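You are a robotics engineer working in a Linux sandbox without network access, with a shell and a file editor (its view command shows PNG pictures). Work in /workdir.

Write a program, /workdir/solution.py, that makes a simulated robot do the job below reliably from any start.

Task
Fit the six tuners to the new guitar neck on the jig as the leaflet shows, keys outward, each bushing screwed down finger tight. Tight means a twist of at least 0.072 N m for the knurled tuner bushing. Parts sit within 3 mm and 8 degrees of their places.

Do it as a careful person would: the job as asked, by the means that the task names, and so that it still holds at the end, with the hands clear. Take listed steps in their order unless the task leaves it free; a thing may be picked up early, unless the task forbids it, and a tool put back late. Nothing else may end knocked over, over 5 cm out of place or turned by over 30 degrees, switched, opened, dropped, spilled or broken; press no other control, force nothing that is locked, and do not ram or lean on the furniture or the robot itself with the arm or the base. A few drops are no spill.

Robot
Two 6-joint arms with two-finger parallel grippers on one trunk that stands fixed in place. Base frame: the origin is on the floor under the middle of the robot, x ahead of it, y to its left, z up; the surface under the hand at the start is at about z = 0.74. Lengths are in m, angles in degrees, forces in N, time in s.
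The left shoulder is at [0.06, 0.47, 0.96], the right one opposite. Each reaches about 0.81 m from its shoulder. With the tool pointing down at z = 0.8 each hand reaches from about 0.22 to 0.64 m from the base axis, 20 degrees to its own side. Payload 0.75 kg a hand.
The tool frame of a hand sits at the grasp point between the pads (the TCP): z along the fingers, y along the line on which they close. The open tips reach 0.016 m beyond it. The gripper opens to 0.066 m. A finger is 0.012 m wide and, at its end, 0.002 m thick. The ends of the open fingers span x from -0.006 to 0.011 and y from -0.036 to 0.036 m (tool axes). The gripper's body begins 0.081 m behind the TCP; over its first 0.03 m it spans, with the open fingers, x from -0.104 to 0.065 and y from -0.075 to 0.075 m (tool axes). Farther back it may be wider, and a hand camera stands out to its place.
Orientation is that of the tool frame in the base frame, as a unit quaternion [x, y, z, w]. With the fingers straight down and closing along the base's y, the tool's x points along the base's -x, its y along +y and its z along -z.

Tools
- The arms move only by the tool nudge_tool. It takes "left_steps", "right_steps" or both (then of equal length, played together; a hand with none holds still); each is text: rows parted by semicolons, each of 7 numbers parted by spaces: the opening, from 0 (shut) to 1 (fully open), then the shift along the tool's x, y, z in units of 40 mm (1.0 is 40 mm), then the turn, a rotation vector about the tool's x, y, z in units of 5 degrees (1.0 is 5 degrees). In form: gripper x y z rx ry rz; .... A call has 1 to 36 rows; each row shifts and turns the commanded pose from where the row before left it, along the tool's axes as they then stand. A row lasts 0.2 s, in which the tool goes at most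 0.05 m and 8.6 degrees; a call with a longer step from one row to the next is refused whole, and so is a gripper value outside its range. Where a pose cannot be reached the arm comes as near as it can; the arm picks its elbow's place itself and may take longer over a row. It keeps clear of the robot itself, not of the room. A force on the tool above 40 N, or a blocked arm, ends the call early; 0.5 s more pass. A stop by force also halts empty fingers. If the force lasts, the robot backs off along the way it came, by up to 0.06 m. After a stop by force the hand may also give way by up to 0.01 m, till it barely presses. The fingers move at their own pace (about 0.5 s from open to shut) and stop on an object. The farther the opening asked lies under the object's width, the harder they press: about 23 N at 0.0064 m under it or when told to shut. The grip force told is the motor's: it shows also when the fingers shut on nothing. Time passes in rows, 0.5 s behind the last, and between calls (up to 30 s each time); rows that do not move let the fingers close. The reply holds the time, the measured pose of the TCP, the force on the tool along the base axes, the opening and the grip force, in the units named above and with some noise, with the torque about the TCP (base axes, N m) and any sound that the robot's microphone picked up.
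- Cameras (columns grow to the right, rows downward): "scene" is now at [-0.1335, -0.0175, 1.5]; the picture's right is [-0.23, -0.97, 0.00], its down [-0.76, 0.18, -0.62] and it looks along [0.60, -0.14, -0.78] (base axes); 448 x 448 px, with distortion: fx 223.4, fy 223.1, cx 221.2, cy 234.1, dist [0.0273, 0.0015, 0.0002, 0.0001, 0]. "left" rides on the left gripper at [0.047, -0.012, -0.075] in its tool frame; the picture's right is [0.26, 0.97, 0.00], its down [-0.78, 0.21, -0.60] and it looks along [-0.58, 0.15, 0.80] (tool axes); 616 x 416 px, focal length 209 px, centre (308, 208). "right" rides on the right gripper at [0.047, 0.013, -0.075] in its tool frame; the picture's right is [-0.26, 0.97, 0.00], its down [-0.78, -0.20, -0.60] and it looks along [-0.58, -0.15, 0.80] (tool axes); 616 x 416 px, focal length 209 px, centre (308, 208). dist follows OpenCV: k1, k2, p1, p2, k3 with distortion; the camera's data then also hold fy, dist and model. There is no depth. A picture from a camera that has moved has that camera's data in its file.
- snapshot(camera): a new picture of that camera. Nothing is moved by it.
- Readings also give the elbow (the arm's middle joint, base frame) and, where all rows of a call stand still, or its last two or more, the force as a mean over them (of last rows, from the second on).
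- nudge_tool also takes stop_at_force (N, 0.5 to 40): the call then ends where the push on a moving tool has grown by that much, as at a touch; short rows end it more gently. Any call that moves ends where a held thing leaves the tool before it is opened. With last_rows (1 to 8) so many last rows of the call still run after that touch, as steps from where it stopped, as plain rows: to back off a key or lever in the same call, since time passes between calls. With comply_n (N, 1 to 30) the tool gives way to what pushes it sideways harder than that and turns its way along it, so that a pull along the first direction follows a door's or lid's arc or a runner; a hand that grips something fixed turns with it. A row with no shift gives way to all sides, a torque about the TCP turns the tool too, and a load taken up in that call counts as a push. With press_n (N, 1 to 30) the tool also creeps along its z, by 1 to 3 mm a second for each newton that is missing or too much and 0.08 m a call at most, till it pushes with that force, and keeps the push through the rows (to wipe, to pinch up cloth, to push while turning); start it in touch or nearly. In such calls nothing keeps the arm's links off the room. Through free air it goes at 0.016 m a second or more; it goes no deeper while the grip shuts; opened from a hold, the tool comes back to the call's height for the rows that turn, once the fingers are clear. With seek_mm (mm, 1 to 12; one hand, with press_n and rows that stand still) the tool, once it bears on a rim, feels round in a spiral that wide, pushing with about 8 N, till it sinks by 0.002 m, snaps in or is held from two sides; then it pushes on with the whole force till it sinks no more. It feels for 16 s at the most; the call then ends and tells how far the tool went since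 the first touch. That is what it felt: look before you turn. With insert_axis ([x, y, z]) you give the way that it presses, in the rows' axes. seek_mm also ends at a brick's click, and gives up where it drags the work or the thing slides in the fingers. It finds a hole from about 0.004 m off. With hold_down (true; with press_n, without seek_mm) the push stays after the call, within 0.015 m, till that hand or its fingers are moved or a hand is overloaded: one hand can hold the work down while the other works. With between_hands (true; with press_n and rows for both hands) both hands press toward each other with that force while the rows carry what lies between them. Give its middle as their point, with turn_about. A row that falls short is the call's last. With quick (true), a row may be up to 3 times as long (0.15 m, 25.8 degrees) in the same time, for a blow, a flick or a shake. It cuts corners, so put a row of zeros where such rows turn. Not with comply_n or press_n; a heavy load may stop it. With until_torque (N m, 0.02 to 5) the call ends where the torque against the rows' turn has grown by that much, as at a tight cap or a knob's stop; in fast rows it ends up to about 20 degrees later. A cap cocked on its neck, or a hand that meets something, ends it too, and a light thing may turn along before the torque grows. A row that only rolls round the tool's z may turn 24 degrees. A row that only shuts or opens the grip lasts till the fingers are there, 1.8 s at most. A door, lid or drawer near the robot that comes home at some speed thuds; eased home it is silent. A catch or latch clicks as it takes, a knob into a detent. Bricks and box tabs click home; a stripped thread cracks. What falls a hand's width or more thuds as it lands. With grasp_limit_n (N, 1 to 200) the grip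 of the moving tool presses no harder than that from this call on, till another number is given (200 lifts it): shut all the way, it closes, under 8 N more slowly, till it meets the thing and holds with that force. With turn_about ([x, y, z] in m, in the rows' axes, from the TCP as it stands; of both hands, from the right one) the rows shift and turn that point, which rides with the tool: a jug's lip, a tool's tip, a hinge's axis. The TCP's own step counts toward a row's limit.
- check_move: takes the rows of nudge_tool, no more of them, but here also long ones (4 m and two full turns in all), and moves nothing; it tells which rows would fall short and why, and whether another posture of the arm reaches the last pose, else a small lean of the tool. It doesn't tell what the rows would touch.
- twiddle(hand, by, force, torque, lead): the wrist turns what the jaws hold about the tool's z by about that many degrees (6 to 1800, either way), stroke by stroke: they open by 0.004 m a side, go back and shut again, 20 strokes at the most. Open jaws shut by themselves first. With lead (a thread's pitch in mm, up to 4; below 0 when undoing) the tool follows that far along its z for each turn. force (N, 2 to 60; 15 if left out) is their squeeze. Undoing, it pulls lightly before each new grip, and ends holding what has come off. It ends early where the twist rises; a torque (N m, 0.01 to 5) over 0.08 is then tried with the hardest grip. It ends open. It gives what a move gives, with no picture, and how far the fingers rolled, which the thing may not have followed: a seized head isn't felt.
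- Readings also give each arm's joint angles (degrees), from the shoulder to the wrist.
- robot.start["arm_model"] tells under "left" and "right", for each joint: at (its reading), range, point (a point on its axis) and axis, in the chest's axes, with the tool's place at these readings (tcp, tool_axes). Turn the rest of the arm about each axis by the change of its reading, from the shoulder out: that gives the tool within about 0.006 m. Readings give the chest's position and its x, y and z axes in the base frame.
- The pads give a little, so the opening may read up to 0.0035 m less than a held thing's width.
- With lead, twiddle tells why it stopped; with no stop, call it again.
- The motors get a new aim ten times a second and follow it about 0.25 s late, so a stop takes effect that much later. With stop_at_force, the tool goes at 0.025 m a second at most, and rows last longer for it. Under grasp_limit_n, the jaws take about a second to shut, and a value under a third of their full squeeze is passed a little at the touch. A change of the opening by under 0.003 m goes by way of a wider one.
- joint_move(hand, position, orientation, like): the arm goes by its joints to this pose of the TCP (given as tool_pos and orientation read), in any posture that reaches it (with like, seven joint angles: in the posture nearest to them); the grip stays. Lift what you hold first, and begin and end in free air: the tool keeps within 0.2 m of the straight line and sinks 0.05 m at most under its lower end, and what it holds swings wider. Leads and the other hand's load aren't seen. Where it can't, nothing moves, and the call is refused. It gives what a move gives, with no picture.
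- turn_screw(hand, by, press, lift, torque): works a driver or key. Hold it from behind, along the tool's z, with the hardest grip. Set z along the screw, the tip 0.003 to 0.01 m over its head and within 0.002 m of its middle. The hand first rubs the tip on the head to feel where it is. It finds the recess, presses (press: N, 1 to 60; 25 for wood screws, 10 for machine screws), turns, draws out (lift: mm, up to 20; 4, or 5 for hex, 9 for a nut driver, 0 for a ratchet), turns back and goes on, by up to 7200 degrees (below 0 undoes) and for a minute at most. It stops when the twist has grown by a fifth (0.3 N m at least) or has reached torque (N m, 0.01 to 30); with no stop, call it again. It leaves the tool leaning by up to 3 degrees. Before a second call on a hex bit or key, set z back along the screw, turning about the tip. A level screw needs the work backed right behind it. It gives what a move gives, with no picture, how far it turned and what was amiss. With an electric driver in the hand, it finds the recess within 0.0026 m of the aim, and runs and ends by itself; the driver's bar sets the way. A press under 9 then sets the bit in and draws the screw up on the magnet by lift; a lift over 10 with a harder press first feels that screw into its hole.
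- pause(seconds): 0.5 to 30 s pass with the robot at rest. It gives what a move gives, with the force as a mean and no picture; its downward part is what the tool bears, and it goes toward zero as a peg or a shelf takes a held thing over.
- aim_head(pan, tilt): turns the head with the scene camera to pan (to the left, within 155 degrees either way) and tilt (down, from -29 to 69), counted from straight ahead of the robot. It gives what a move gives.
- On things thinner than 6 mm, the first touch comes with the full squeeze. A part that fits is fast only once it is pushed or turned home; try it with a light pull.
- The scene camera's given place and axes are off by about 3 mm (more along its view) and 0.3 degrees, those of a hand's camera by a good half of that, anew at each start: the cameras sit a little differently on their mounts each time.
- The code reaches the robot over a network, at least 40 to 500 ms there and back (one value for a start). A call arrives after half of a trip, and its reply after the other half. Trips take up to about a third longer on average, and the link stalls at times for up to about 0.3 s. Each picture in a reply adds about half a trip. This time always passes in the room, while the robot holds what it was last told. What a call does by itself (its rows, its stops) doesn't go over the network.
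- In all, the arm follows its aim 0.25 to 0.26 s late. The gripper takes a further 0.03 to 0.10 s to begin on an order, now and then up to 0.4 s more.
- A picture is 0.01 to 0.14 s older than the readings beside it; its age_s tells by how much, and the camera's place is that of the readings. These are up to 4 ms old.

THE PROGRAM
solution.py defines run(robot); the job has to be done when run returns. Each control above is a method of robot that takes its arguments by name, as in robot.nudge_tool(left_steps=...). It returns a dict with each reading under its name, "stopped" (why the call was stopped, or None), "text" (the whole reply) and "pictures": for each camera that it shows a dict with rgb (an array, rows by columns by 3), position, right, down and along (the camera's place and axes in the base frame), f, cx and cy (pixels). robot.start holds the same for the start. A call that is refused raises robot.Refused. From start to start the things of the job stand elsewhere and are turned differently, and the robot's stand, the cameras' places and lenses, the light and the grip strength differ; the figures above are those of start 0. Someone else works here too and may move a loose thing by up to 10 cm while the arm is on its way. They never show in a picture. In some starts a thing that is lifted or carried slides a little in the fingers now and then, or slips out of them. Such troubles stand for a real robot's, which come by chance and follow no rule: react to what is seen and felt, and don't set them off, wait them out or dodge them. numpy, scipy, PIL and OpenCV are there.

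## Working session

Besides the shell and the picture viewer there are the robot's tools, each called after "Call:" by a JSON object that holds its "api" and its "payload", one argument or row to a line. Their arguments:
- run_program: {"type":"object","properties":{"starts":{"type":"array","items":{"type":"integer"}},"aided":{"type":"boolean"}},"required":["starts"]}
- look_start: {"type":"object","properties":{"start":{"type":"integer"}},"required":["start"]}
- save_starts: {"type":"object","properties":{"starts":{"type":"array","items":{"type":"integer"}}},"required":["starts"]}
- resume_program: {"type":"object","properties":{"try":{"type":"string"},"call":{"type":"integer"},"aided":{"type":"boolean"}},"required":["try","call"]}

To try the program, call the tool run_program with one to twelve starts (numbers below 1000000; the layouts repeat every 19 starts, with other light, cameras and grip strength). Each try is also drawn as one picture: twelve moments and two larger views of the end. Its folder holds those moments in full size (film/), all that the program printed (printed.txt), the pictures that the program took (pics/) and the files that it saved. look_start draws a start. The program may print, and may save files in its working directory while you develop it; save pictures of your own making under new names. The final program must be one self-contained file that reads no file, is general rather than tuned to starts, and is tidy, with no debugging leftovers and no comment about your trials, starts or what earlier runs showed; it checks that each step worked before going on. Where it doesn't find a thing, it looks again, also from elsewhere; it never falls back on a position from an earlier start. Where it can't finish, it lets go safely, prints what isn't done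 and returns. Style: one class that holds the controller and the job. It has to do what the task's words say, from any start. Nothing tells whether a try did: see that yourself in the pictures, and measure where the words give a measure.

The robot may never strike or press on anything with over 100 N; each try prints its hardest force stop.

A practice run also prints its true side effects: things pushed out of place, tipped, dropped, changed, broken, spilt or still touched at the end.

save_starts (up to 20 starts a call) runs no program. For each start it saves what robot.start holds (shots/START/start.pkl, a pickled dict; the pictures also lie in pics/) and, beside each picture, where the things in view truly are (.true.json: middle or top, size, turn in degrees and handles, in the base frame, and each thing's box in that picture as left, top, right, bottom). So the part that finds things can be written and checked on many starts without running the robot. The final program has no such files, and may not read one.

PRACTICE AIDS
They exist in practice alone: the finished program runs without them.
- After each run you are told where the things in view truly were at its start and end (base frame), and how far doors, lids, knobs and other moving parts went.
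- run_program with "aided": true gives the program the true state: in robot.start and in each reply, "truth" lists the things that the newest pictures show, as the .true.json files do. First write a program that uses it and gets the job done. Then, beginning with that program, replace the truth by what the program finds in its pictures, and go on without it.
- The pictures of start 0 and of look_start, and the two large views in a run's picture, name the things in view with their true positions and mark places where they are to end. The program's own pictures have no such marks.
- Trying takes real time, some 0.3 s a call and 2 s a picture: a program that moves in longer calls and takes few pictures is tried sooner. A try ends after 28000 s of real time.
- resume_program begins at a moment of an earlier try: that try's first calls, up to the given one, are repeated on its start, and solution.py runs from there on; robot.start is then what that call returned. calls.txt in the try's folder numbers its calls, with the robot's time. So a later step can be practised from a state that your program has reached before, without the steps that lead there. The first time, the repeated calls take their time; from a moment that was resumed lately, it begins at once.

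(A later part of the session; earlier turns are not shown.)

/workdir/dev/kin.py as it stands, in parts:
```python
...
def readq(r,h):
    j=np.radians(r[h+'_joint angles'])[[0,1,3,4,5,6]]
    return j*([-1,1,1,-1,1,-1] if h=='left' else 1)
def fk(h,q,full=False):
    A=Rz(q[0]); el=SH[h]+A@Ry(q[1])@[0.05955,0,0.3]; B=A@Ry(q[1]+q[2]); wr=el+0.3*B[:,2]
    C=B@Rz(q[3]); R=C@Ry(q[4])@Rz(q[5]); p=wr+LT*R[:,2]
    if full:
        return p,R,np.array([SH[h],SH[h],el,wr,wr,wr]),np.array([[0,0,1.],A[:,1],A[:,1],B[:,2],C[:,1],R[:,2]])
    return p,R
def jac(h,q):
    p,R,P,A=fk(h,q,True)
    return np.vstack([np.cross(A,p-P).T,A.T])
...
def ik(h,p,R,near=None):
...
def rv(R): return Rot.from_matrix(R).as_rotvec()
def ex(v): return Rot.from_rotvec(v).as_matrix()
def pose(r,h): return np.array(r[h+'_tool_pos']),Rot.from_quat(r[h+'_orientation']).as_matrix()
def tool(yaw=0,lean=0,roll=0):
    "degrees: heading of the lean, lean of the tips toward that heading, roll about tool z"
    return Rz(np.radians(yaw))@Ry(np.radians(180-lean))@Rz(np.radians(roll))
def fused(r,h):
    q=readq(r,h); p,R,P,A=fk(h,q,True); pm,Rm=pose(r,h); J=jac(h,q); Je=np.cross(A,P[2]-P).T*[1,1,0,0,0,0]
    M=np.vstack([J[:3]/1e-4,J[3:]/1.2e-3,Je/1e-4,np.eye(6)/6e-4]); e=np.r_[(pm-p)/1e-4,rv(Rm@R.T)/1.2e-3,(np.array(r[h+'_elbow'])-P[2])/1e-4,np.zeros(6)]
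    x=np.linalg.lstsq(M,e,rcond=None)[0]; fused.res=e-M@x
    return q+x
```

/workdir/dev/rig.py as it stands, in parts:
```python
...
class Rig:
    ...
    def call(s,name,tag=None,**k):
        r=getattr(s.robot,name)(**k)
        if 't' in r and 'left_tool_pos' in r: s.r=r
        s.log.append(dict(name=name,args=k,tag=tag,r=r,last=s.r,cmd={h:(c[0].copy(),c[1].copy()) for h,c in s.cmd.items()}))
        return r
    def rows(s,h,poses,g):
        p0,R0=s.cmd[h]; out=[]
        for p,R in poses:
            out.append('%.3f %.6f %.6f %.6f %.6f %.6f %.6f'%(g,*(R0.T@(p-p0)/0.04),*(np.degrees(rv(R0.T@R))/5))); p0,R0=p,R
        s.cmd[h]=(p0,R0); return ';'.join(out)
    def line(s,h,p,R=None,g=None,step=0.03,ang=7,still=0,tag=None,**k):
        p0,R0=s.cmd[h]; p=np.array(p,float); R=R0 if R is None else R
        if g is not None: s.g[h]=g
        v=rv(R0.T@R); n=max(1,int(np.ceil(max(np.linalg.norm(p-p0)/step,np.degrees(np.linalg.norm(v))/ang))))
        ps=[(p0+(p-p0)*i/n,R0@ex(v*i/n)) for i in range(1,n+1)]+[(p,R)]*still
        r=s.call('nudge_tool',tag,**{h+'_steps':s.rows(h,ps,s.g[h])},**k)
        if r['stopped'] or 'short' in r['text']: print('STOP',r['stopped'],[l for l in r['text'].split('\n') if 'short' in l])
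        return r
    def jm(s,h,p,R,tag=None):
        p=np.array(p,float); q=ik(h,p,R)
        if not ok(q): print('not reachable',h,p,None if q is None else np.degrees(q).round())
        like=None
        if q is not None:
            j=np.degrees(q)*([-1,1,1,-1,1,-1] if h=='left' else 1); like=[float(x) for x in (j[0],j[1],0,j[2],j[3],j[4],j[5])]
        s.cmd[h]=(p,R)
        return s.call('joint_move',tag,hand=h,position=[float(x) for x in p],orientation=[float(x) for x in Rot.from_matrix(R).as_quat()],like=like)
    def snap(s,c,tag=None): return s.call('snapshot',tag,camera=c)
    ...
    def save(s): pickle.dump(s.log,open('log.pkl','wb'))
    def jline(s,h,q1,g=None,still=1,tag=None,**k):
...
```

View /tmp/m.png

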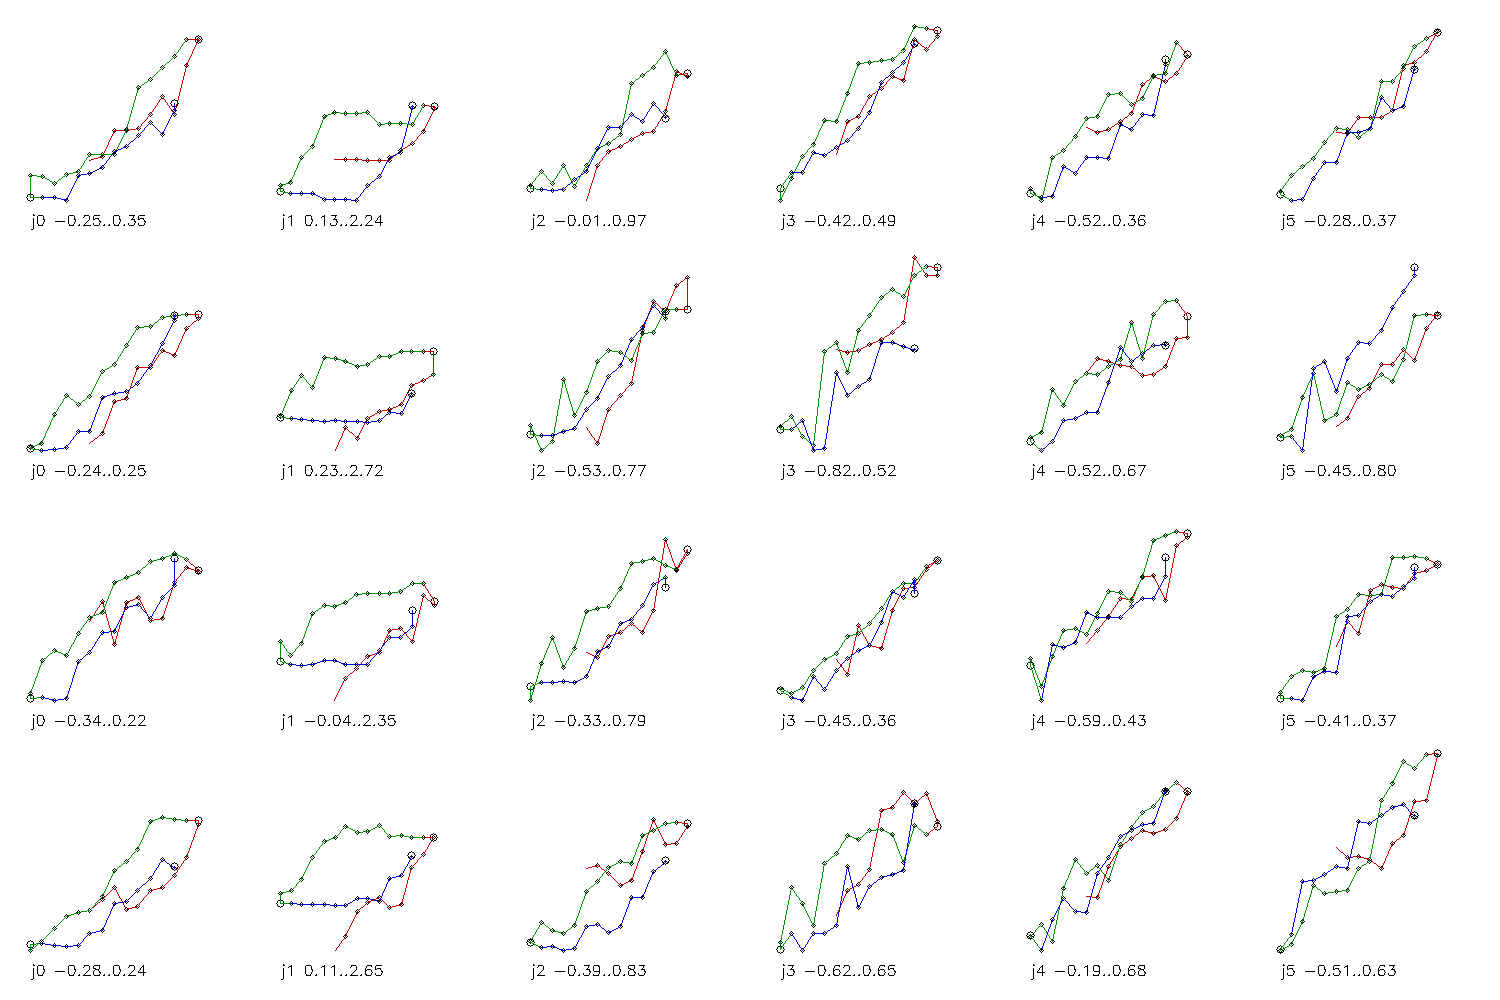

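```bash
cd /workdir/dev; python3 - <<'E'
import re
s=open('kin.py').read(); s=s.replace("Je/1e-4,","Je/3e-3,").replace("-P[2])/1e-4","-P[2])/3e-3"); open('kin.py','w').write(s)
E
python3 - <<'E'
from data import *
L=pickle.load(open(f'/workdir/runs/005_start0/log.pkl','rb'))
E=[e for e in L if e['tag'] in('A','Ap')]
print(np.std([e['r']['right_joint angles'] for e in E],0),np.std([e['r']['right_tool_pos'] for e in E],0)*1000,np.std([e['r']['right_orientation'] for e in E],0)*1000)
for nm in 'B':
  E=[e for e in L if e['tag'] in(nm,nm+'p')]
  res=[]
  for e in E:
    q=fused(e['r'],'left'); res.append(fused.res); qc=ik('left',*e['cmd']['left'],q)
    print(e['name'][0],np.degrees(qc).round(2)[:3],np.degrees(q).round(2),np.array(e['r']['left_joint angles'])[[0,1,3,4,5,6]],e['r']['left_force'],e['r']['left_ft_torque'])
  print(np.std(res,0))
E
```

```text
[0.   0.03 0.   0.   0.   0.   0.  ] [0.049 0.098 0.152] [0.    0.    0.    0.496]
n [-41.9   48.3   65.13] [-42.14  49.1   64.92   0.5   25.51  -0.09] [42.1 49.1 64.9 -0.5 25.5  0.1] [-3.0, 2.4, 3.9] [0.31, 0.19, -0.02]
n [-41.82  48.5   65.28] [-42.11  49.37  64.88   0.5   25.69  -0.01] [42.1 49.4 64.9 -0.5 25.7  0. ] [-5.5, 4.6, 3.0] [-0.31, -0.16, 0.08]
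n [-41.74  48.7   65.43] [-41.89  49.49  64.96   0.5   25.68   0.3 ] [41.9 49.5 65.  -0.5 25.7 -0.3] [-1.1, 0.0, 3.6] [-0.1, -0.2, -0.01]
n [-41.66  48.9   65.58] [-41.88  49.61  65.43   0.6   25.61   0.4 ] [41.9 49.6 65.4 -0.6 25.6 -0.4] [-2.3, 1.3, 3.2] [-0.13, 0.01, 0.04]
n [-41.58  49.1   65.73] [-41.7   49.72  65.61   0.7   25.6    0.7 ] [41.7 49.7 65.6 -0.7 25.6 -0.7] [0.7, 0.2, 4.4] [-0.03, -0.02, -0.03]
n [-41.5   49.3   65.88] [-41.7   49.78  66.29   0.8   25.48   0.7 ] [41.7 49.8 66.3 -0.8 25.5 -0.7] [0.9, -0.7, 2.6] [-0.09, 0.07, 0.06]
n [-41.42  49.5   66.03] [-41.56  49.93  66.6    0.91  25.49   0.91] [41.6 49.9 66.6 -0.9 25.5 -0.9] [1.6, -0.6, 3.3] [0.06, 0.12, 0.05]
n [-41.34  49.7   66.18] [-41.53  50.02  66.77   1.68  25.58   0.79] [41.5 50.  66.8 -1.7 25.6 -0.8] [1.8, -1.4, 3.3] [-0.12, 0.01, 0.01]
n [-41.26  49.9   66.33] [-41.4   50.4   66.77   1.5   25.98   1.2 ] [41.4 50.4 66.8 -1.5 26.  -1.2] [-4.9, 2.9, 4.3] [-0.13, -0.32, -0.06]
n [-41.18  50.1   66.48] [-41.32  50.58  66.8    1.49  25.99   1.39] [41.3 50.6 66.8 -1.5 26.  -1.4] [-2.9, 3.1, 2.5] [-0.32, -0.17, 0.07]
p [-41.18  50.1   66.48] [-41.29  50.65  66.77   1.58  26.25   1.38] [41.3 50.6 66.8 -1.6 26.3 -1.4] [-3.9, 3.7, 3.3] [-0.23, -0.12, 0.06]
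n [-41.26  49.9   66.33] [-41.29  50.66  66.77   1.59  26.46   1.39] [41.3 50.6 66.8 -1.6 26.5 -1.4] [-7.1, 6.0, 1.8] [-0.11, -0.14, 0.02]
n [-41.34  49.7   66.18] [-41.29  50.66  66.76   1.48  26.45   1.38] [41.3 50.6 66.8 -1.5 26.5 -1.4] [-7.8, 6.2, 0.9] [0.09, -0.04, -0.09]
n [-41.42  49.5   66.03] [-41.3   50.66  66.45   1.2   26.28   0.8 ] [41.3 50.7 66.5 -1.2 26.3 -0.8] [-3.4, 3.7, 1.6] [0.1, 0.23, 0.04]
n [-41.5   49.3   65.88] [-41.37  50.69  66.31   1.31  25.7    0.5 ] [41.4 50.7 66.3 -1.3 25.7 -0.5] [3.2, -2.1, 0.6] [0.26, 0.12, -0.02]
n [-41.58  49.1   65.73] [-41.38  50.69  65.96   1.2   26.18   0.59] [41.4 50.7 66.  -1.2 26.2 -0.6] [-6.8, 6.1, -2.1] [-0.21, -0.23, -0.01]
n [-41.66  48.9   65.58] [-41.44  50.68  65.89   0.88  25.69   0.48] [41.4 50.7 65.9 -0.9 25.7 -0.5] [5.4, -4.2, -2.7] [0.16, 0.22, -0.02]
n [-41.74  48.7   65.43] [-41.59  50.62  65.93   0.71  25.6    0.41] [41.6 50.6 65.9 -0.7 25.6 -0.4] [0.5, 0.2, -5.7] [-0.08, -0.26, -0.05]
n [-41.82  48.5   65.28] [-41.67  50.63  65.89   0.19  25.49   0.49] [41.7 50.6 65.9 -0.2 25.5 -0.5] [2.8, -3.0, -5.7] [0.18, 0.02, 0.01]
n [-41.9   48.3   65.13] [-41.76  50.59  65.59   0.5   25.49   0.09] [41.8 50.6 65.6 -0.5 25.5 -0.1] [1.7, 0.0, -6.5] [-0.09, 0.07, 0.01]
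n [-41.98  48.1   64.98] [-41.84  50.44  65.49   0.41  25.38  -0.  ] [41.9 50.4 65.5 -0.4 25.4  0. ] [3.9, -3.4, -7.0] [0.01, -0.08, -0.04]
n [-42.06  47.9   64.83] [-41.88  50.3   65.49  -0.71  25.08   0.59] [41.9 50.3 65.5  0.7 25.1 -0.6] [2.8, -1.8, -7.0] [-0.02, 0.01, -0.02]
n [-42.14  47.7   64.68] [-41.92  50.27  64.95  -0.7   25.28   0.3 ] [41.9 50.3 65.   0.7 25.3 -0.3] [2.0, -1.8, -6.7] [0.09, -0.11, -0.03]
n [-42.22  47.5   64.53] [-42.12  49.96  64.89  -0.43  24.71  -0.13] [42.1 50.  64.9  0.4 24.7  0.1] [10.3, -8.5, -5.5] [0.12, 0.27, 0.04]
n [-42.3   47.3   64.38] [-42.12  49.79  64.85  -0.6   24.67  -0.2 ] [42.1 49.8 64.9  0.6 24.7  0.2] [4.1, -4.3, -7.4] [0.21, 0.08, -0.05]
p [-42.3   47.3   64.38] [-42.13  49.72  64.8   -0.63  24.6   -0.22] [42.1 49.7 64.8  0.6 24.6  0.2] [7.3, -7.3, -5.8] [0.22, 0.07, -0.03]
n [-42.22  47.5   64.53] [-42.15  49.68  64.8   -0.63  24.49  -0.22] [42.1 49.7 64.8  0.6 24.5  0.2] [9.1, -7.6, -4.5] [0.22, 0.23, -0.02]
n [-42.14  47.7   64.68] [-42.14  49.66  64.81  -0.5   24.6   -0.4 ] [42.1 49.7 64.8  0.5 24.6  0.4] [8.3, -6.9, -3.0] [0.02, 0.13, 0.01]
n [-42.06  47.9   64.83] [-42.13  49.62  64.89  -0.9   24.88   0.7 ] [42.1 49.6 64.9  0.9 24.9 -0.7] [6.6, -7.0, -3.5] [-0.11, -0.27, -0.02]
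n [-41.98  48.1   64.98] [-42.01  49.6   64.93  -0.91  24.9    0.8 ] [42.  49.6 64.9  0.9 24.9 -0.8] [7.3, -6.6, -1.5] [-0.2, -0.07, 0.07]
n [-41.9   48.3   65.13] [-42.    49.61  65.18   0.1   24.99   0.4 ] [42.  49.6 65.2 -0.1 25.  -0.4] [7.2, -6.2, -0.4] [0.06, 0.21, 0.02]
n [-41.82  48.5   65.28] [-41.86  49.62  65.3   -0.1   24.99   0.8 ] [41.9 49.6 65.3  0.1 25.  -0.8] [3.5, -3.8, 1.1] [0.09, -0.07, -0.03]
n [-41.74  48.7   65.43] [-41.82  49.61  65.6    0.01  25.4    1.01] [41.8 49.6 65.6  0.  25.4 -1. ] [4.9, -3.9, 1.4] [0.01, 0.11, 0.04]
n [-41.66  48.9   65.58] [-41.81  49.6   65.75   0.11  25.86   1.01] [41.8 49.6 65.8 -0.1 25.9 -1. ] [-6.7, 6.2, 2.6] [-0.23, -0.12, 0.02]
n [-41.58  49.1   65.73] [-41.75  49.64  66.08   0.59  25.67   1.19] [41.7 49.6 66.1 -0.6 25.7 -1.2] [2.7, -2.3, 3.3] [0.14, 0.25, 0.05]
n [-41.5   49.3   65.88] [-41.62  49.69  66.37   0.58  25.77   1.48] [41.6 49.7 66.4 -0.6 25.8 -1.5] [-8.0, 7.0, 3.1] [-0.18, -0.24, -0.01]
n [-41.42  49.5   66.03] [-41.52  49.89  66.4    0.59  25.89   1.69] [41.5 49.9 66.4 -0.6 25.9 -1.7] [-3.5, 4.5, 2.7] [-0.3, -0.1, 0.05]
n [-41.34  49.7   66.18] [-41.4   50.09  66.4    0.58  25.9    1.88] [41.4 50.1 66.4 -0.6 25.9 -1.9] [-2.1, 0.9, 2.7] [-0.18, -0.11, 0.02]
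p [-41.34  49.7   66.18] [-41.36  50.12  66.49   0.6   25.89   1.99] [41.4 50.1 66.5 -0.6 25.9 -2. ] [-0.8, 0.4, 2.1] [-0.11, -0.14, 0.01]
[0.515 0.45  0.3   0.583 0.566 0.537 0.43  0.475 0.517 0.801 0.744 0.64  0.32  0.432 0.278]
```

```bash
cd /workdir/dev; python3 - <<'E'
from data import *
for run in ['005_start0','005_start9']:
  L=pickle.load(open(f'/workdir/runs/{run}/log.pkl','rb'))
  E=[e for e in L if e['tag'] in('B',)]
  X=[];Y=[];Cm=[]
  for e in E:
    r=e['r']; q=fused(r,'left'); qc=ik('left',*e['cmd']['left'],q)
    tau=jac('left',q).T@np.r_[r['left_force'],r['left_ft_torque']]; X.append(np.degrees(q-qc)); Y.append(tau); Cm.append(e['cmd']['left'])
  X=np.array(X);Y=np.array(Y)
  print([ (np.polyfit(X[:,j],Y[:,j],1).round(2),np.corrcoef(X[:,j],Y[:,j])[0,1].round(2)) for j in range(6)])
  if run.endswith('0'):
    for k in range(10,36): print(X[k].round(2),Y[k].round(2),(Cm[k][0]*1000).round(2),Rot.from_matrix(Cm[k][1]).as_quat().round(4)*1000)
print(E[3]['args'])
E
```

```text
[(array([0.51, 0.07]), np.float64(0.21)), (array([ 2.82, -3.41]), np.float64(0.91)), (array([ 2.32, -0.72]), np.float64(0.4)), (array([ 0.06, -0.  ]), np.float64(0.24)), (array([ 1.32, -0.22]), np.float64(0.5)), (array([ 0.01, -0.01]), np.float64(0.04))]
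[-0.02  0.75  0.44  0.27  0.19  0.01] [-0.07  0.09  1.91 -0.02  1.11 -0.01] [556.35  37.22 816.67] [ 351.9  879.1 -101.9  304.9]
[0.05 0.96 0.58 0.31 0.33 0.15] [-0.39  0.99  2.66  0.07  1.53  0.13] [556.83  35.25 820.31] [ 350.   878.3 -104.8  308.3]
[ 0.12  1.16  0.42  0.17  0.31 -0.28] [ 0.4  -0.05  1.1  -0.04  0.85 -0.08] [557.3   33.29 823.97] [ 348.1  877.6 -107.7  311.6]
[ 0.13  1.38  0.43  0.43 -0.12 -0.44] [ 0.33 -0.71 -1.09  0.16 -0.41  0.09] [557.74  31.34 827.64] [ 346.2  876.8 -110.6  315. ]
[ 0.2   1.59  0.23  0.47  0.51 -0.19] [ 0.06  2.44  3.19 -0.    1.4   0.  ] [558.17  29.42 831.33] [ 344.2  876.  -113.6  318.3]
[ 0.22  1.78  0.31  0.31  0.17 -0.15] [ 0.25  1.04 -0.67  0.02 -0.48  0.  ] [558.58  27.5  835.03] [ 342.3  875.1 -116.5  321.6]
[ 0.16  1.92  0.51  0.29  0.23 -0.08] [0.27 3.48 1.91 0.16 0.41 0.11] [558.96  25.6  838.75] [ 340.4  874.3 -119.5  324.9]
[ 0.16  2.13  0.61 -0.09  0.27  0.15] [-0.24  3.3   1.18  0.07  0.19  0.07] [559.33  23.72 842.49] [ 338.4  873.4 -122.4  328.1]
[ 0.14  2.29  0.46  0.37  0.42 -0.09] [ 0.76  4.12  2.18 -0.01  0.6  -0.08] [559.67  21.85 846.24] [ 336.5  872.5 -125.4  331.3]
[ 0.14  2.34  0.52  0.43  0.46 -0.04] [0.   3.86 1.22 0.08 0.01 0.07] [560.  20. 850.] [ 334.6  871.6 -128.4  334.6]
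[ 0.19  2.4   0.66 -0.54  0.31  0.7 ] [0.34 4.19 1.83 0.04 0.37 0.  ] [560.31  18.16 853.78] [ 332.6  870.6 -131.4  337.8]
[ 0.22  2.57  0.27 -0.37  0.66  0.57] [-0.03  4.08  1.89  0.14  0.41  0.11] [560.59  16.34 857.57] [ 330.7  869.7 -134.5  340.9]
[0.1  2.46 0.36 0.05 0.24 0.29] [ 0.45  2.22 -1.22 -0.05 -1.04 -0.09] [560.86  14.54 861.37] [ 328.7  868.7 -137.5  344.1]
[0.18 2.49 0.47 0.02 0.35 0.37] [-0.34  4.4   1.54  0.08  0.27  0.1 ] [561.11  12.75 865.19] [ 326.8  867.7 -140.6  347.2]
[ 0.08  2.18  0.27 -0.15  0.02  0.2 ] [ 0.31  1.84 -1.12  0.05 -0.88  0.02] [560.86  14.54 861.37] [ 328.7  868.7 -137.5  344.1]
[-0.    1.96  0.13 -0.18 -0.01 -0.13] [ 0.32  0.76 -1.65 -0.03 -1.13 -0.06] [560.59  16.34 857.57] [ 330.7  869.7 -134.5  340.9]
[-0.06  1.72  0.06 -0.73  0.11  0.81] [-0.52  0.85 -1.51  0.03 -1.27  0.08] [560.31  18.16 853.78] [ 332.6  870.6 -131.4  337.8]
[-0.02  1.5  -0.05 -0.88 -0.02  0.76] [ 0.07 -0.43 -2.3  -0.13 -1.48 -0.12] [560.  20. 850.] [ 334.6  871.6 -128.4  334.6]
[-0.1   1.31  0.06 -0.02 -0.08  0.21] [ 0.16 -0.76 -2.29 -0.08 -1.2  -0.08] [559.67  21.85 846.24] [ 336.5  872.5 -125.4  331.3]
[-0.03  1.12  0.02 -0.37 -0.23  0.46] [-0.36 -1.4  -1.87  0.07 -0.92  0.1 ] [559.33  23.72 842.49] [ 338.4  873.4 -122.4  328.1]
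[-0.08  0.91  0.17 -0.41  0.03  0.53] [ 0.28 -1.67 -2.23 -0.05 -1.05 -0.07] [558.96  25.6  838.75] [ 340.4  874.3 -119.5  324.9]
[-0.14  0.7   0.17 -0.47  0.34  0.37] [ 0.12 -0.73  1.32 -0.08  0.85 -0.07] [558.58  27.5  835.03] [ 342.3  875.1 -116.5  321.6]
[-0.16  0.54  0.35 -0.14 -0.    0.4 ] [ 0.1  -2.39 -2.04 -0.07 -0.68 -0.08] [558.17  29.42 831.33] [ 344.2  876.  -113.6  318.3]
[-0.12  0.39  0.49 -0.29 -0.05  0.55] [-0.05 -0.86  1.55  0.02  0.99  0.02] [557.74  31.34 827.64] [ 346.2  876.8 -110.6  315. ]
[-0.09  0.39  0.37 -0.44 -0.08  0.6 ] [ 0.75 -1.25  0.3  -0.07  0.28 -0.14] [557.3   33.29 823.97] [ 348.1  877.6 -107.7  311.6]
[-0.05  0.39  0.22 -0.59 -0.22  0.65] [-0.45 -1.66 -0.62 -0.13 -0.19 -0.05] [556.83  35.25 820.31] [ 350.   878.3 -104.8  308.3]
[(array([ 0.67, -0.02]), np.float64(0.29)), (array([ 3.01, -3.59]), np.float64(0.88)), (array([ 4.08, -0.83]), np.float64(0.64)), (array([ 0.06, -0.01]), np.float64(0.24)), (array([ 1.89, -0.28]), np.float64(0.36)), (array([ 0.02, -0.01]), np.float64(0.09))]
{'left_steps': '1.000 0.090319 0.027477 0.045594 -0.021696 0.100341 0.045141'}
```

```bash
cd /workdir/dev; python3 - <<'E'
from data import *
def play(qc,b):
    q=qc[0].copy(); out=[]
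    for c in qc: q=np.clip(q,c-b,c+b); out.append(q)
    return np.array(out)
D=[]
for run in ['005_start0','005_start9','005_start16']:
  L=pickle.load(open(f'/workdir/runs/{run}/log.pkl','rb'))
  for nm in 'AB':
    E=[e for e in L if e['tag'] in(nm,)]; D.append((E,np.array([fused(e['r'],'left') for e in E])))
def test(name,f):
    out=[]
    for b in (0,.05,.1,.2,.3):
        e=np.vstack([(lambda d:d-d.mean(0))(np.degrees(q)-play(np.degrees([ik('left',*f(*e['cmd']['left']),q[0]) for e in E]),b)) for E,q in D]); out.append(e.std(0))
    print(name,np.min(out,0),np.argmin(out,0))
test('none',lambda p,R:(p,R))
for dp in (4,3):
  test('pos',lambda p,R:(p.round(dp),R))
  for dq in (3,2): test('q%d p%d'%(dq,dp),lambda p,R:(p.round(dp),Rot.from_quat(Rot.from_matrix(R).as_quat().round(dq)).as_matrix()))
test('rv2',lambda p,R:(p,ex(rv(R).round(2))))
for s in ('xyz','ZYX','XYZ','ZYZ'): test(s,lambda p,R:(p,Rot.from_euler(s,Rot.from_matrix(R).as_euler(s,True).round(),True).as_matrix()))
E
```

```text
none [0.078 0.489 0.202 0.241 0.187 0.273] [2 4 3 3 2 1]
pos [0.078 0.49  0.201 0.24  0.187 0.273] [2 4 3 3 2 1]
q3 p4 [0.079 0.49  0.206 0.253 0.193 0.28 ] [2 4 3 3 2 1]
q2 p4 [0.126 0.543 0.33  0.741 0.455 0.828] [3 4 4 4 4 4]
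pos [0.086 0.497 0.218 0.246 0.198 0.282] [2 4 3 3 3 1]
q3 p3 [0.085 0.497 0.216 0.257 0.199 0.29 ] [2 4 3 3 3 1]
q2 p3 [0.139 0.567 0.383 0.757 0.474 0.847] [3 4 4 4 4 4]
rv2 [0.094 0.498 0.257 0.306 0.254 0.341] [2 4 4 4 4 4]
xyz [0.096 0.499 0.3   0.336 0.301 0.355] [3 4 4 4 4 2]
ZYX [0.096 0.499 0.3   0.336 0.301 0.355] [3 4 4 4 4 2]
XYZ [0.107 0.518 0.319 0.571 0.387 0.65 ] [3 4 4 4 4 4]
ZYZ [0.094 0.521 0.255 0.447 0.316 0.708] [2 4 4 4 4 4]<stdin>:21: UserWarning: Gimbal lock detected. Setting third angle to zero since it is not possible to uniquely determine all angles.
```

```bash
cd /workdir; cat > solution.py <<'E'
import sys; sys.path.insert(0,'/workdir/dev')
from rig import *
def run(robot):
    g=Rig(robot)
    try: job(g)
    finally: g.save()
def job(g):
    mode=int(round(g.robot.start['left_tool_pos'][0]*1e4))
    import os; k=int(os.getcwd().split('start')[-1])
    park={'left':([0.30,0.50,1.0],tool(0)),'right':([0.30,-0.50,1.0],tool(0))}
    for h in park: g.jm(h,*park[h])
    h='left'
    if k==0:
        pic=g.robot.start['pictures']['right']; p0,R0=pose(g.robot.start,'right')
        cp=R0.T@(pic['position']-p0); cR=R0.T@np.array([pic['right'],pic['down'],pic['along']]).T
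        R=tool(90,75); c=np.array([.38,-.13,1.10]); g.jm('right',c-R@cp,R)
        for i,(roll,o) in enumerate([(-160,1),(-135,1),(-90,1),(-90,.2),(-45,.2),(0,.2),(0,1),(45,1),(90,1),(90,.2),(135,.2)]):
            if i==0: g.jm(h,np.array([.38,.13,1.0]),tool(-45,0,roll))
            g.jline(h,ik(h,np.array([.38,.13,1.0]),tool(-45,0,roll)),g=o,still=4); g.snap('right',tag=('hull',roll,o))
        return
    p,R=([.56,.02,.87],tool(-42,42)) if k%2 else ([.45,.2,.88],tool(-30))
    q=ik(h,np.array(p),R); g.jm(h,np.array(p)+[0,0,.05],R); g.jline(h,q,still=3)
    if k in(1,2):
        for i in range(6): g.jline(h,q,still=0,tag='null')
        for j,st in ((5,.1),(0,.04),(3,.1),(4,.1),(2,.1)):
            for sgn,n in ((1,18),(-1,18)):
                for i in range(n):
                    q=q+sgn*np.radians(st)*np.eye(6)[j]; g.jline(h,q,still=0,tag=('step',j))
    else:
        rng=np.random.default_rng(k); band=np.radians([.2,1.1,.45,.3,.3,.3])
        for i in range(48):
            q1=q+np.radians(rng.normal(size=6)*[1,1,1.5,2,2,2]); g.jline(h,q1,still=2,tag='go')
            kind=i%4
            amp=[[0]*6,[2,-1.6,1.3,-1,.7,-.4],[2,2,-1.5,-1.5,1,1,-.6,-.6,.3,.3],[3,-3,2.5,-2.5,2,-2,1.5,-1.5,1,-1,.5,-.5]][kind]
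            s=np.array([1,1,-1,1,-1,1])
            g.call('nudge_tool',('dither',kind),left_steps=g.rows(h,[fk(h,q1+a*band*s) for a in list(amp)+[0,0]],1))
E
```

```text
(no output)
```

Call:
{"api": "run_program", "payload": {
  "starts": [0,1,2,3,4]
}}

```text
start 0: the program ran to its end; ended at 36 s after 26 calls; force stops 0; side effects: none; picture: runs/007_start0/film.png
truly, at the start (base frame, m): machine head tuner middle [0.489, 0.169, 0.772], turned 178.0 degrees; machine head tuner middle [0.64, 0.23, 0.76], turned -125.0 degrees; machine head tuner middle [0.295, -0.042, 0.76], turned 162.0 degrees; machine head tuner middle [0.413, 0.078, 0.772], turned -175.0 degrees; machine head tuner middle [0.469, -0.096, 0.76], turned -177.0 degrees; machine head tuner middle [0.305, 0.087, 0.76], turned -148.0 degrees; new guitar neck middle [0.391, -0.296, 0.781], turned -91.0 degrees; knurled tuner bushing middle [0.34, 0.263, 0.747], turned 8.0 degrees; knurled tuner bushing middle [0.391, 0.304, 0.748], turned -148.0 degrees; knurled tuner bushing middle [0.435, 0.238, 0.76], turned -23.0 degrees; knurled tuner bushing middle [0.319, 0.179, 0.748], turned -39.0 degrees; knurled tuner bushing middle [0.502, 0.285, 0.748], turned -179.0 degrees; knurled tuner bushing middle [0.449, 0.177, 0.76], turned 36.0 degrees; tuner board middle [0.475, 0.165, 0.749], turned -90.0 degrees; neck board middle [0.391, -0.319, 0.756], turned -91.0 degrees; tuner jig middle [0.545, -0.275, 0.759], turned -90.0 degrees
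truly, at the end (base frame, m): machine head tuner middle [0.489, 0.169, 0.772], turned 178.0 degrees; machine head tuner middle [0.64, 0.23, 0.76], turned -125.0 degrees; machine head tuner middle [0.295, -0.042, 0.76], turned 162.0 degrees; machine head tuner middle [0.413, 0.078, 0.772], turned -175.0 degrees; machine head tuner middle [0.469, -0.096, 0.76], turned -177.0 degrees; machine head tuner middle [0.305, 0.087, 0.76], turned -148.0 degrees; new guitar neck middle [0.391, -0.296, 0.781], turned -91.0 degrees; knurled tuner bushing middle [0.34, 0.263, 0.747], turned 8.0 degrees; knurled tuner bushing middle [0.391, 0.304, 0.748], turned -148.0 degrees; knurled tuner bushing middle [0.435, 0.238, 0.76], turned -23.0 degrees; knurled tuner bushing middle [0.319, 0.179, 0.748], turned -39.0 degrees; knurled tuner bushing middle [0.502, 0.285, 0.748], turned -179.0 degrees; knurled tuner bushing middle [0.449, 0.177, 0.76], turned 36.0 degrees; tuner board middle [0.475, 0.165, 0.749], turned -90.0 degrees; red mini plug middle [0.724, 0.162, 0.745], turned 90.0 degrees; red mini plug middle [0.724, 0.198, 0.745], turned 90.0 degrees

start 1: the program ran to its end; ended at 155 s after 190 calls; force stops 0; side effects: none; picture: runs/007_start1/film.png
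truly, at the start (base frame, m): machine head tuner middle [0.42, 0.242, 0.772], turned -89.0 degrees; machine head tuner middle [0.643, 0.125, 0.76], turned -62.0 degrees; machine head tuner middle [0.464, 0.169, 0.772], turned 108.0 degrees; machine head tuner middle [0.595, 0.221, 0.772], turned 41.0 degrees; machine head tuner middle [0.557, 0.317, 0.76], turned 28.0 degrees; machine head tuner middle [0.47, 0.1, 0.772], turned 87.0 degrees; new guitar neck middle [0.401, -0.352, 0.781], turned -97.0 degrees; knurled tuner bushing middle [0.29, -0.073, 0.748], turned 84.0 degrees; knurled tuner bushing middle [0.343, 0.061, 0.748], turned 141.0 degrees; knurled tuner bushing middle [0.439, 0.056, 0.748], turned 6.0 degrees; knurled tuner bushing middle [0.345, 0.123, 0.76], turned 14.0 degrees; knurled tuner bushing middle [0.441, 0.287, 0.748], turned -110.0 degrees; knurled tuner bushing middle [0.288, 0.176, 0.748], turned 170.0 degrees; neck board middle [0.398, -0.375, 0.756], turned -97.0 degrees; tuner jig middle [0.545, -0.275, 0.759], turned -90.0 degrees; tuner board middle [0.475, 0.165, 0.749], turned -90.0 degrees
truly, at the end (base frame, m): machine head tuner middle [0.42, 0.242, 0.772], turned -89.0 degrees; machine head tuner middle [0.643, 0.125, 0.76], turned -62.0 degrees; machine head tuner middle [0.464, 0.169, 0.772], turned 108.0 degrees; machine head tuner middle [0.595, 0.221, 0.772], turned 41.0 degrees; machine head tuner middle [0.557, 0.317, 0.76], turned 28.0 degrees; machine head tuner middle [0.47, 0.1, 0.772], turned 87.0 degrees; new guitar neck middle [0.401, -0.352, 0.781], turned -97.0 degrees; knurled tuner bushing middle [0.29, -0.073, 0.748], turned 84.0 degrees; knurled tuner bushing middle [0.343, 0.061, 0.748], turned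 141.0 degrees; knurled tuner bushing middle [0.439, 0.056, 0.748], turned 6.0 degrees; knurled tuner bushing middle [0.345, 0.123, 0.76], turned 14.0 degrees; knurled tuner bushing middle [0.441, 0.287, 0.748], turned -110.0 degrees; knurled tuner bushing middle [0.288, 0.176, 0.748], turned 170.0 degrees; tuner board middle [0.475, 0.165, 0.749], turned -90.0 degrees; red mini plug middle [0.724, 0.162, 0.745], turned 90.0 degrees; red mini plug middle [0.724, 0.198, 0.745], turned 90.0 degrees

start 2: the program ran to its end; ended at 195 s after 190 calls; force stops 0; side effects: none; picture: runs/007_start2/film.png
truly, at the start (base frame, m): machine head tuner middle [0.443, 0.277, 0.764], turned 44.0 degrees; machine head tuner middle [0.654, 0.219, 0.76], turned -14.0 degrees; machine head tuner middle [0.51, 0.303, 0.76], turned 132.0 degrees; machine head tuner middle [0.592, 0.209, 0.772], turned -105.0 degrees; machine head tuner middle [0.45, 0.11, 0.772], turned 83.0 degrees; machine head tuner middle [0.618, 0.09, 0.766], turned 138.0 degrees; new guitar neck middle [0.398, -0.327, 0.781], turned -93.0 degrees; knurled tuner bushing middle [0.357, 0.08, 0.76], turned 158.0 degrees; knurled tuner bushing middle [0.43, 0.207, 0.76], turned 65.0 degrees; knurled tuner bushing middle [0.297, 0.178, 0.748], turned 156.0 degrees; knurled tuner bushing middle [0.51, 0.197, 0.76], turned -153.0 degrees; knurled tuner bushing middle [0.463, 0.168, 0.76], turned -112.0 degrees; tuner board middle [0.475, 0.165, 0.749], turned -90.0 degrees; neck board middle [0.397, -0.349, 0.756], turned -93.0 degrees; tuner jig middle [0.545, -0.275, 0.759], turned -90.0 degrees
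truly, at the end (base frame, m): machine head tuner middle [0.443, 0.277, 0.764], turned 44.0 degrees; machine head tuner middle [0.654, 0.219, 0.76], turned -14.0 degrees; machine head tuner middle [0.51, 0.303, 0.76], turned 132.0 degrees; machine head tuner middle [0.592, 0.209, 0.772], turned -105.0 degrees; machine head tuner middle [0.45, 0.11, 0.772], turned 83.0 degrees; machine head tuner middle [0.618, 0.09, 0.766], turned 138.0 degrees; new guitar neck middle [0.398, -0.327, 0.781], turned -93.0 degrees; knurled tuner bushing middle [0.357, 0.08, 0.76], turned 158.0 degrees; knurled tuner bushing middle [0.43, 0.207, 0.76], turned 65.0 degrees; knurled tuner bushing middle [0.297, 0.178, 0.748], turned 156.0 degrees; knurled tuner bushing middle [0.51, 0.197, 0.76], turned -153.0 degrees; knurled tuner bushing middle [0.463, 0.168, 0.76], turned -112.0 degrees; tuner board middle [0.475, 0.165, 0.749], turned -90.0 degrees; red mini plug middle [0.724, 0.198, 0.745], turned 90.0 degrees; neck board middle [0.397, -0.349, 0.756], turned -93.0 degrees; red mini plug middle [0.724, 0.232, 0.745], turned 90.0 degrees

start 3: the program crashed; ended at 21 s after 12 calls; force stops 0; side effects: none; picture: runs/007_start3/film.png
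truly, at the start (base frame, m): machine head tuner middle [0.523, 0.297, 0.748], turned 99.0 degrees; machine head tuner middle [0.46, 0.013, 0.76], turned -161.0 degrees; machine head tuner middle [0.49, 0.12, 0.772], turned 46.0 degrees; machine head tuner middle [0.411, 0.319, 0.76], turned -41.0 degrees; machine head tuner middle [0.438, 0.274, 0.763], turned 92.0 degrees; machine head tuner middle [0.644, 0.183, 0.76], turned -106.0 degrees; new guitar neck middle [0.374, -0.316, 0.781], turned -89.0 degrees; knurled tuner bushing middle [0.407, 0.134, 0.76], turned 14.0 degrees; knurled tuner bushing middle [0.315, 0.155, 0.748], turned -175.0 degrees; knurled tuner bushing middle [0.293, -0.163, 0.748], turned -63.0 degrees; knurled tuner bushing middle [0.648, 0.092, 0.748], turned -54.0 degrees; knurled tuner bushing middle [0.618, 0.244, 0.748], turned -73.0 degrees; knurled tuner bushing middle [0.428, 0.15, 0.76], turned -151.0 degrees; tuner board middle [0.475, 0.165, 0.749], turned -90.0 degrees; neck board middle [0.375, -0.338, 0.756], turned -89.0 degrees; tuner jig middle [0.545, -0.275, 0.759], turned -90.0 degrees
truly, at the end (base frame, m): machine head tuner middle [0.523, 0.297, 0.748], turned 99.0 degrees; machine head tuner middle [0.46, 0.013, 0.76], turned -161.0 degrees; machine head tuner middle [0.49, 0.12, 0.772], turned 46.0 degrees; machine head tuner middle [0.411, 0.319, 0.76], turned -41.0 degrees; machine head tuner middle [0.438, 0.274, 0.763], turned 92.0 degrees; machine head tuner middle [0.644, 0.183, 0.76], turned -106.0 degrees; new guitar neck middle [0.374, -0.316, 0.781], turned -89.0 degrees; knurled tuner bushing middle [0.407, 0.134, 0.76], turned 14.0 degrees; knurled tuner bushing middle [0.315, 0.155, 0.748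], turned -175.0 degrees; knurled tuner bushing middle [0.293, -0.163, 0.748], turned -63.0 degrees; knurled tuner bushing middle [0.648, 0.092, 0.748], turned -54.0 degrees; knurled tuner bushing middle [0.618, 0.244, 0.748], turned -73.0 degrees; knurled tuner bushing middle [0.428, 0.15, 0.76], turned -151.0 degrees; tuner board middle [0.475, 0.165, 0.749], turned -90.0 degrees; red mini plug middle [0.724, 0.162, 0.745], turned 90.0 degrees; red mini plug middle [0.724, 0.198, 0.745], turned 90.0 degrees
Traceback (most recent call last):
  File "solution.py", line 5, in run
    try: job(g)
         ~~~^^^
  File "solution.py", line 36, in job
    g.call('nudge_tool',('dither',kind),left_steps=g.rows(h,[fk(h,q1+a*band*s) for a in list(amp)+[0,0]],1))
    ~~~~~~^^^^^^^^^^^^^^^^^^^^^^^^^^^^^^^^^^^^^^^^^^^^^^^^^^^^^^^^^^^^^^^^^^^^^^^^^^^^^^^^^^^^^^^^^^^^^^^^^^
  File "/workdir/dev/rig.py", line 8, in call
    r=getattr(s.robot,name)(**k)
Refused: row 2 steps farther than a row can; nothing moved

start 4: the program ran to its end; ended at 203 s after 100 calls; force stops 0; side effects: none; picture: runs/007_start4/film.png
truly, at the start (base frame, m): machine head tuner middle [0.375, 0.309, 0.765], turned -153.0 degrees; machine head tuner middle [0.362, 0.134, 0.76], turned 164.0 degrees; machine head tuner middle [0.396, 0.208, 0.772], turned -32.0 degrees; machine head tuner middle [0.423, 0.331, 0.76], turned 178.0 degrees; machine head tuner middle [0.687, 0.232, 0.76], turned -78.0 degrees; machine head tuner middle [0.543, 0.212, 0.772], turned 61.0 degrees; new guitar neck middle [0.452, -0.282, 0.781], turned -88.0 degrees; knurled tuner bushing middle [0.634, 0.287, 0.76], turned 82.0 degrees; knurled tuner bushing middle [0.453, 0.237, 0.76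], turned 32.0 degrees; knurled tuner bushing middle [0.428, 0.111, 0.748], turned 43.0 degrees; knurled tuner bushing middle [0.541, 0.287, 0.76], turned 72.0 degrees; knurled tuner bushing middle [0.668, 0.331, 0.748], turned -35.0 degrees; tuner board middle [0.525, 0.215, 0.749], turned -90.0 degrees; neck board middle [0.452, -0.305, 0.756], turned -88.0 degrees
truly, at the end (base frame, m): machine head tuner middle [0.375, 0.309, 0.765], turned -153.0 degrees; machine head tuner middle [0.362, 0.134, 0.76], turned 164.0 degrees; machine head tuner middle [0.396, 0.208, 0.772], turned -32.0 degrees; machine head tuner middle [0.423, 0.331, 0.76], turned 178.0 degrees; machine head tuner middle [0.687, 0.232, 0.76], turned -78.0 degrees; machine head tuner middle [0.543, 0.212, 0.772], turned 61.0 degrees; new guitar neck middle [0.452, -0.282, 0.781], turned -88.0 degrees; knurled tuner bushing middle [0.634, 0.287, 0.76], turned 82.0 degrees; knurled tuner bushing middle [0.453, 0.237, 0.76], turned 32.0 degrees; knurled tuner bushing middle [0.428, 0.111, 0.748], turned 43.0 degrees; knurled tuner bushing middle [0.541, 0.287, 0.76], turned 72.0 degrees; knurled tuner bushing middle [0.668, 0.331, 0.748], turned -35.0 degrees; tuner board middle [0.525, 0.215, 0.749], turned -90.0 degrees; red mini plug middle [0.774, 0.212, 0.745], turned 90.0 degrees; red mini plug middle [0.774, 0.248, 0.745], turned 90.0 degrees; red mini plug middle [0.774, 0.282, 0.745], turned 90.0 degrees
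```

```bash
cd /workdir/dev; python3 - <<'E'
from data import *
W=np.full((620,1500,3),255,np.uint8)
for a,run in enumerate(['007_start1','007_start2']):
  L=pickle.load(open(f'/workdir/runs/{run}/log.pkl','rb'))
  print(np.degrees([fused(e['r'],'left') for e in L if e['tag']=='null']).round(2)[[0,1,2,5]])
  for b,j in enumerate((5,0,3,4,2)):
    E=[e for e in L if e['tag']==('step',j)]
    q=np.degrees([fused(e['r'],'left') for e in E]); qc=np.degrees([ik('left',*e['cmd']['left'],readq(e['r'],'left')) for e in E])
    x0,y0=b*300+30,a*310+240; s=120 if j else 300
    for jj in range(6):
        P=np.c_[x0+(qc[:,j]-qc[0,j])*s,y0-(q[:,jj]-q[0,jj])*s].astype(int)
        col=[(200,0,0),(0,150,0),(0,0,220),(200,0,200),(0,170,170),(150,120,0)][jj]
        for k in range(len(P)-1): cv2.line(W,tuple(P[k]),tuple(P[k+1]),col,2 if jj==j else 1)
    cv2.putText(W,'j%d %.2f..%.2f'%(j,(q-qc)[:,j].min(),(q-qc)[:,j].max()),(x0,y0+55),0,.5,(0,0,0))
cv2.imwrite('/tmp/m.png',W[...,::-1])
L=pickle.load(open(f'/workdir/runs/007_start4/log.pkl','rb'))
for tag in ['go']+[('dither',k) for k in range(4)]:
    E=[e for e in L if e['tag']==tag]; d=np.degrees([fused(e['r'],'left')-ik('left',*e['cmd']['left'],readq(e['r'],'left')) for e in E]); dp=np.array([pose(e['r'],'left')[0]-e['cmd']['left'][0] for e in E])*1000
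    print(tag,d.mean(0).round(2),d.std(0).round(2),dp.mean(0).round(1),dp.std(0).round(1))
E
```

```text
[[-42.13  46.71  64.29  -0.02  27.79   0.09]
 [-42.13  46.77  64.26  -0.02  27.78   0.09]
 [-42.12  46.79  64.27  -0.02  27.78   0.09]
 [-42.12  46.8   64.38  -0.01  27.78   0.09]]
[[-34.79  29.    83.69   0.01  68.17  -4.72]
 [-34.79  29.02  83.69   0.    68.18  -4.72]
 [-34.78  29.02  83.71   0.01  68.19  -4.71]
 [-34.79  29.09  83.75   0.    68.15  -4.71]]
go [ 0.07  1.1   0.56 -0.09 -0.13  0.16] [0.15 0.62 0.44 0.18 0.35 0.18] [ -3.4   2.6 -11.8] [1.7 1.6 4.8]
('dither', 0) [ 0.08  1.12  0.41 -0.09 -0.13  0.16] [0.12 0.65 0.43 0.12 0.29 0.1 ] [ -2.7   2.2 -11.1] [1.4 1.1 4.8]
('dither', 1) [ 0.07  1.32  0.6  -0.07 -0.15  0.01] [0.07 0.07 0.17 0.08 0.15 0.08] [ -3.7   3.  -13.8] [0.8 0.7 0.8]
('dither', 2) [ 0.08  1.19  0.65 -0.05 -0.23  0.02] [0.11 0.11 0.19 0.09 0.19 0.18] [ -3.5   3.  -13. ] [0.7 0.7 0.4]
('dither', 3) [ 0.03  0.89  0.79 -0.08 -0.14  0.01] [0.09 0.12 0.22 0.09 0.21 0.12] [ -4.3   2.9 -11.2] [0.7 0.9 0.9]
```

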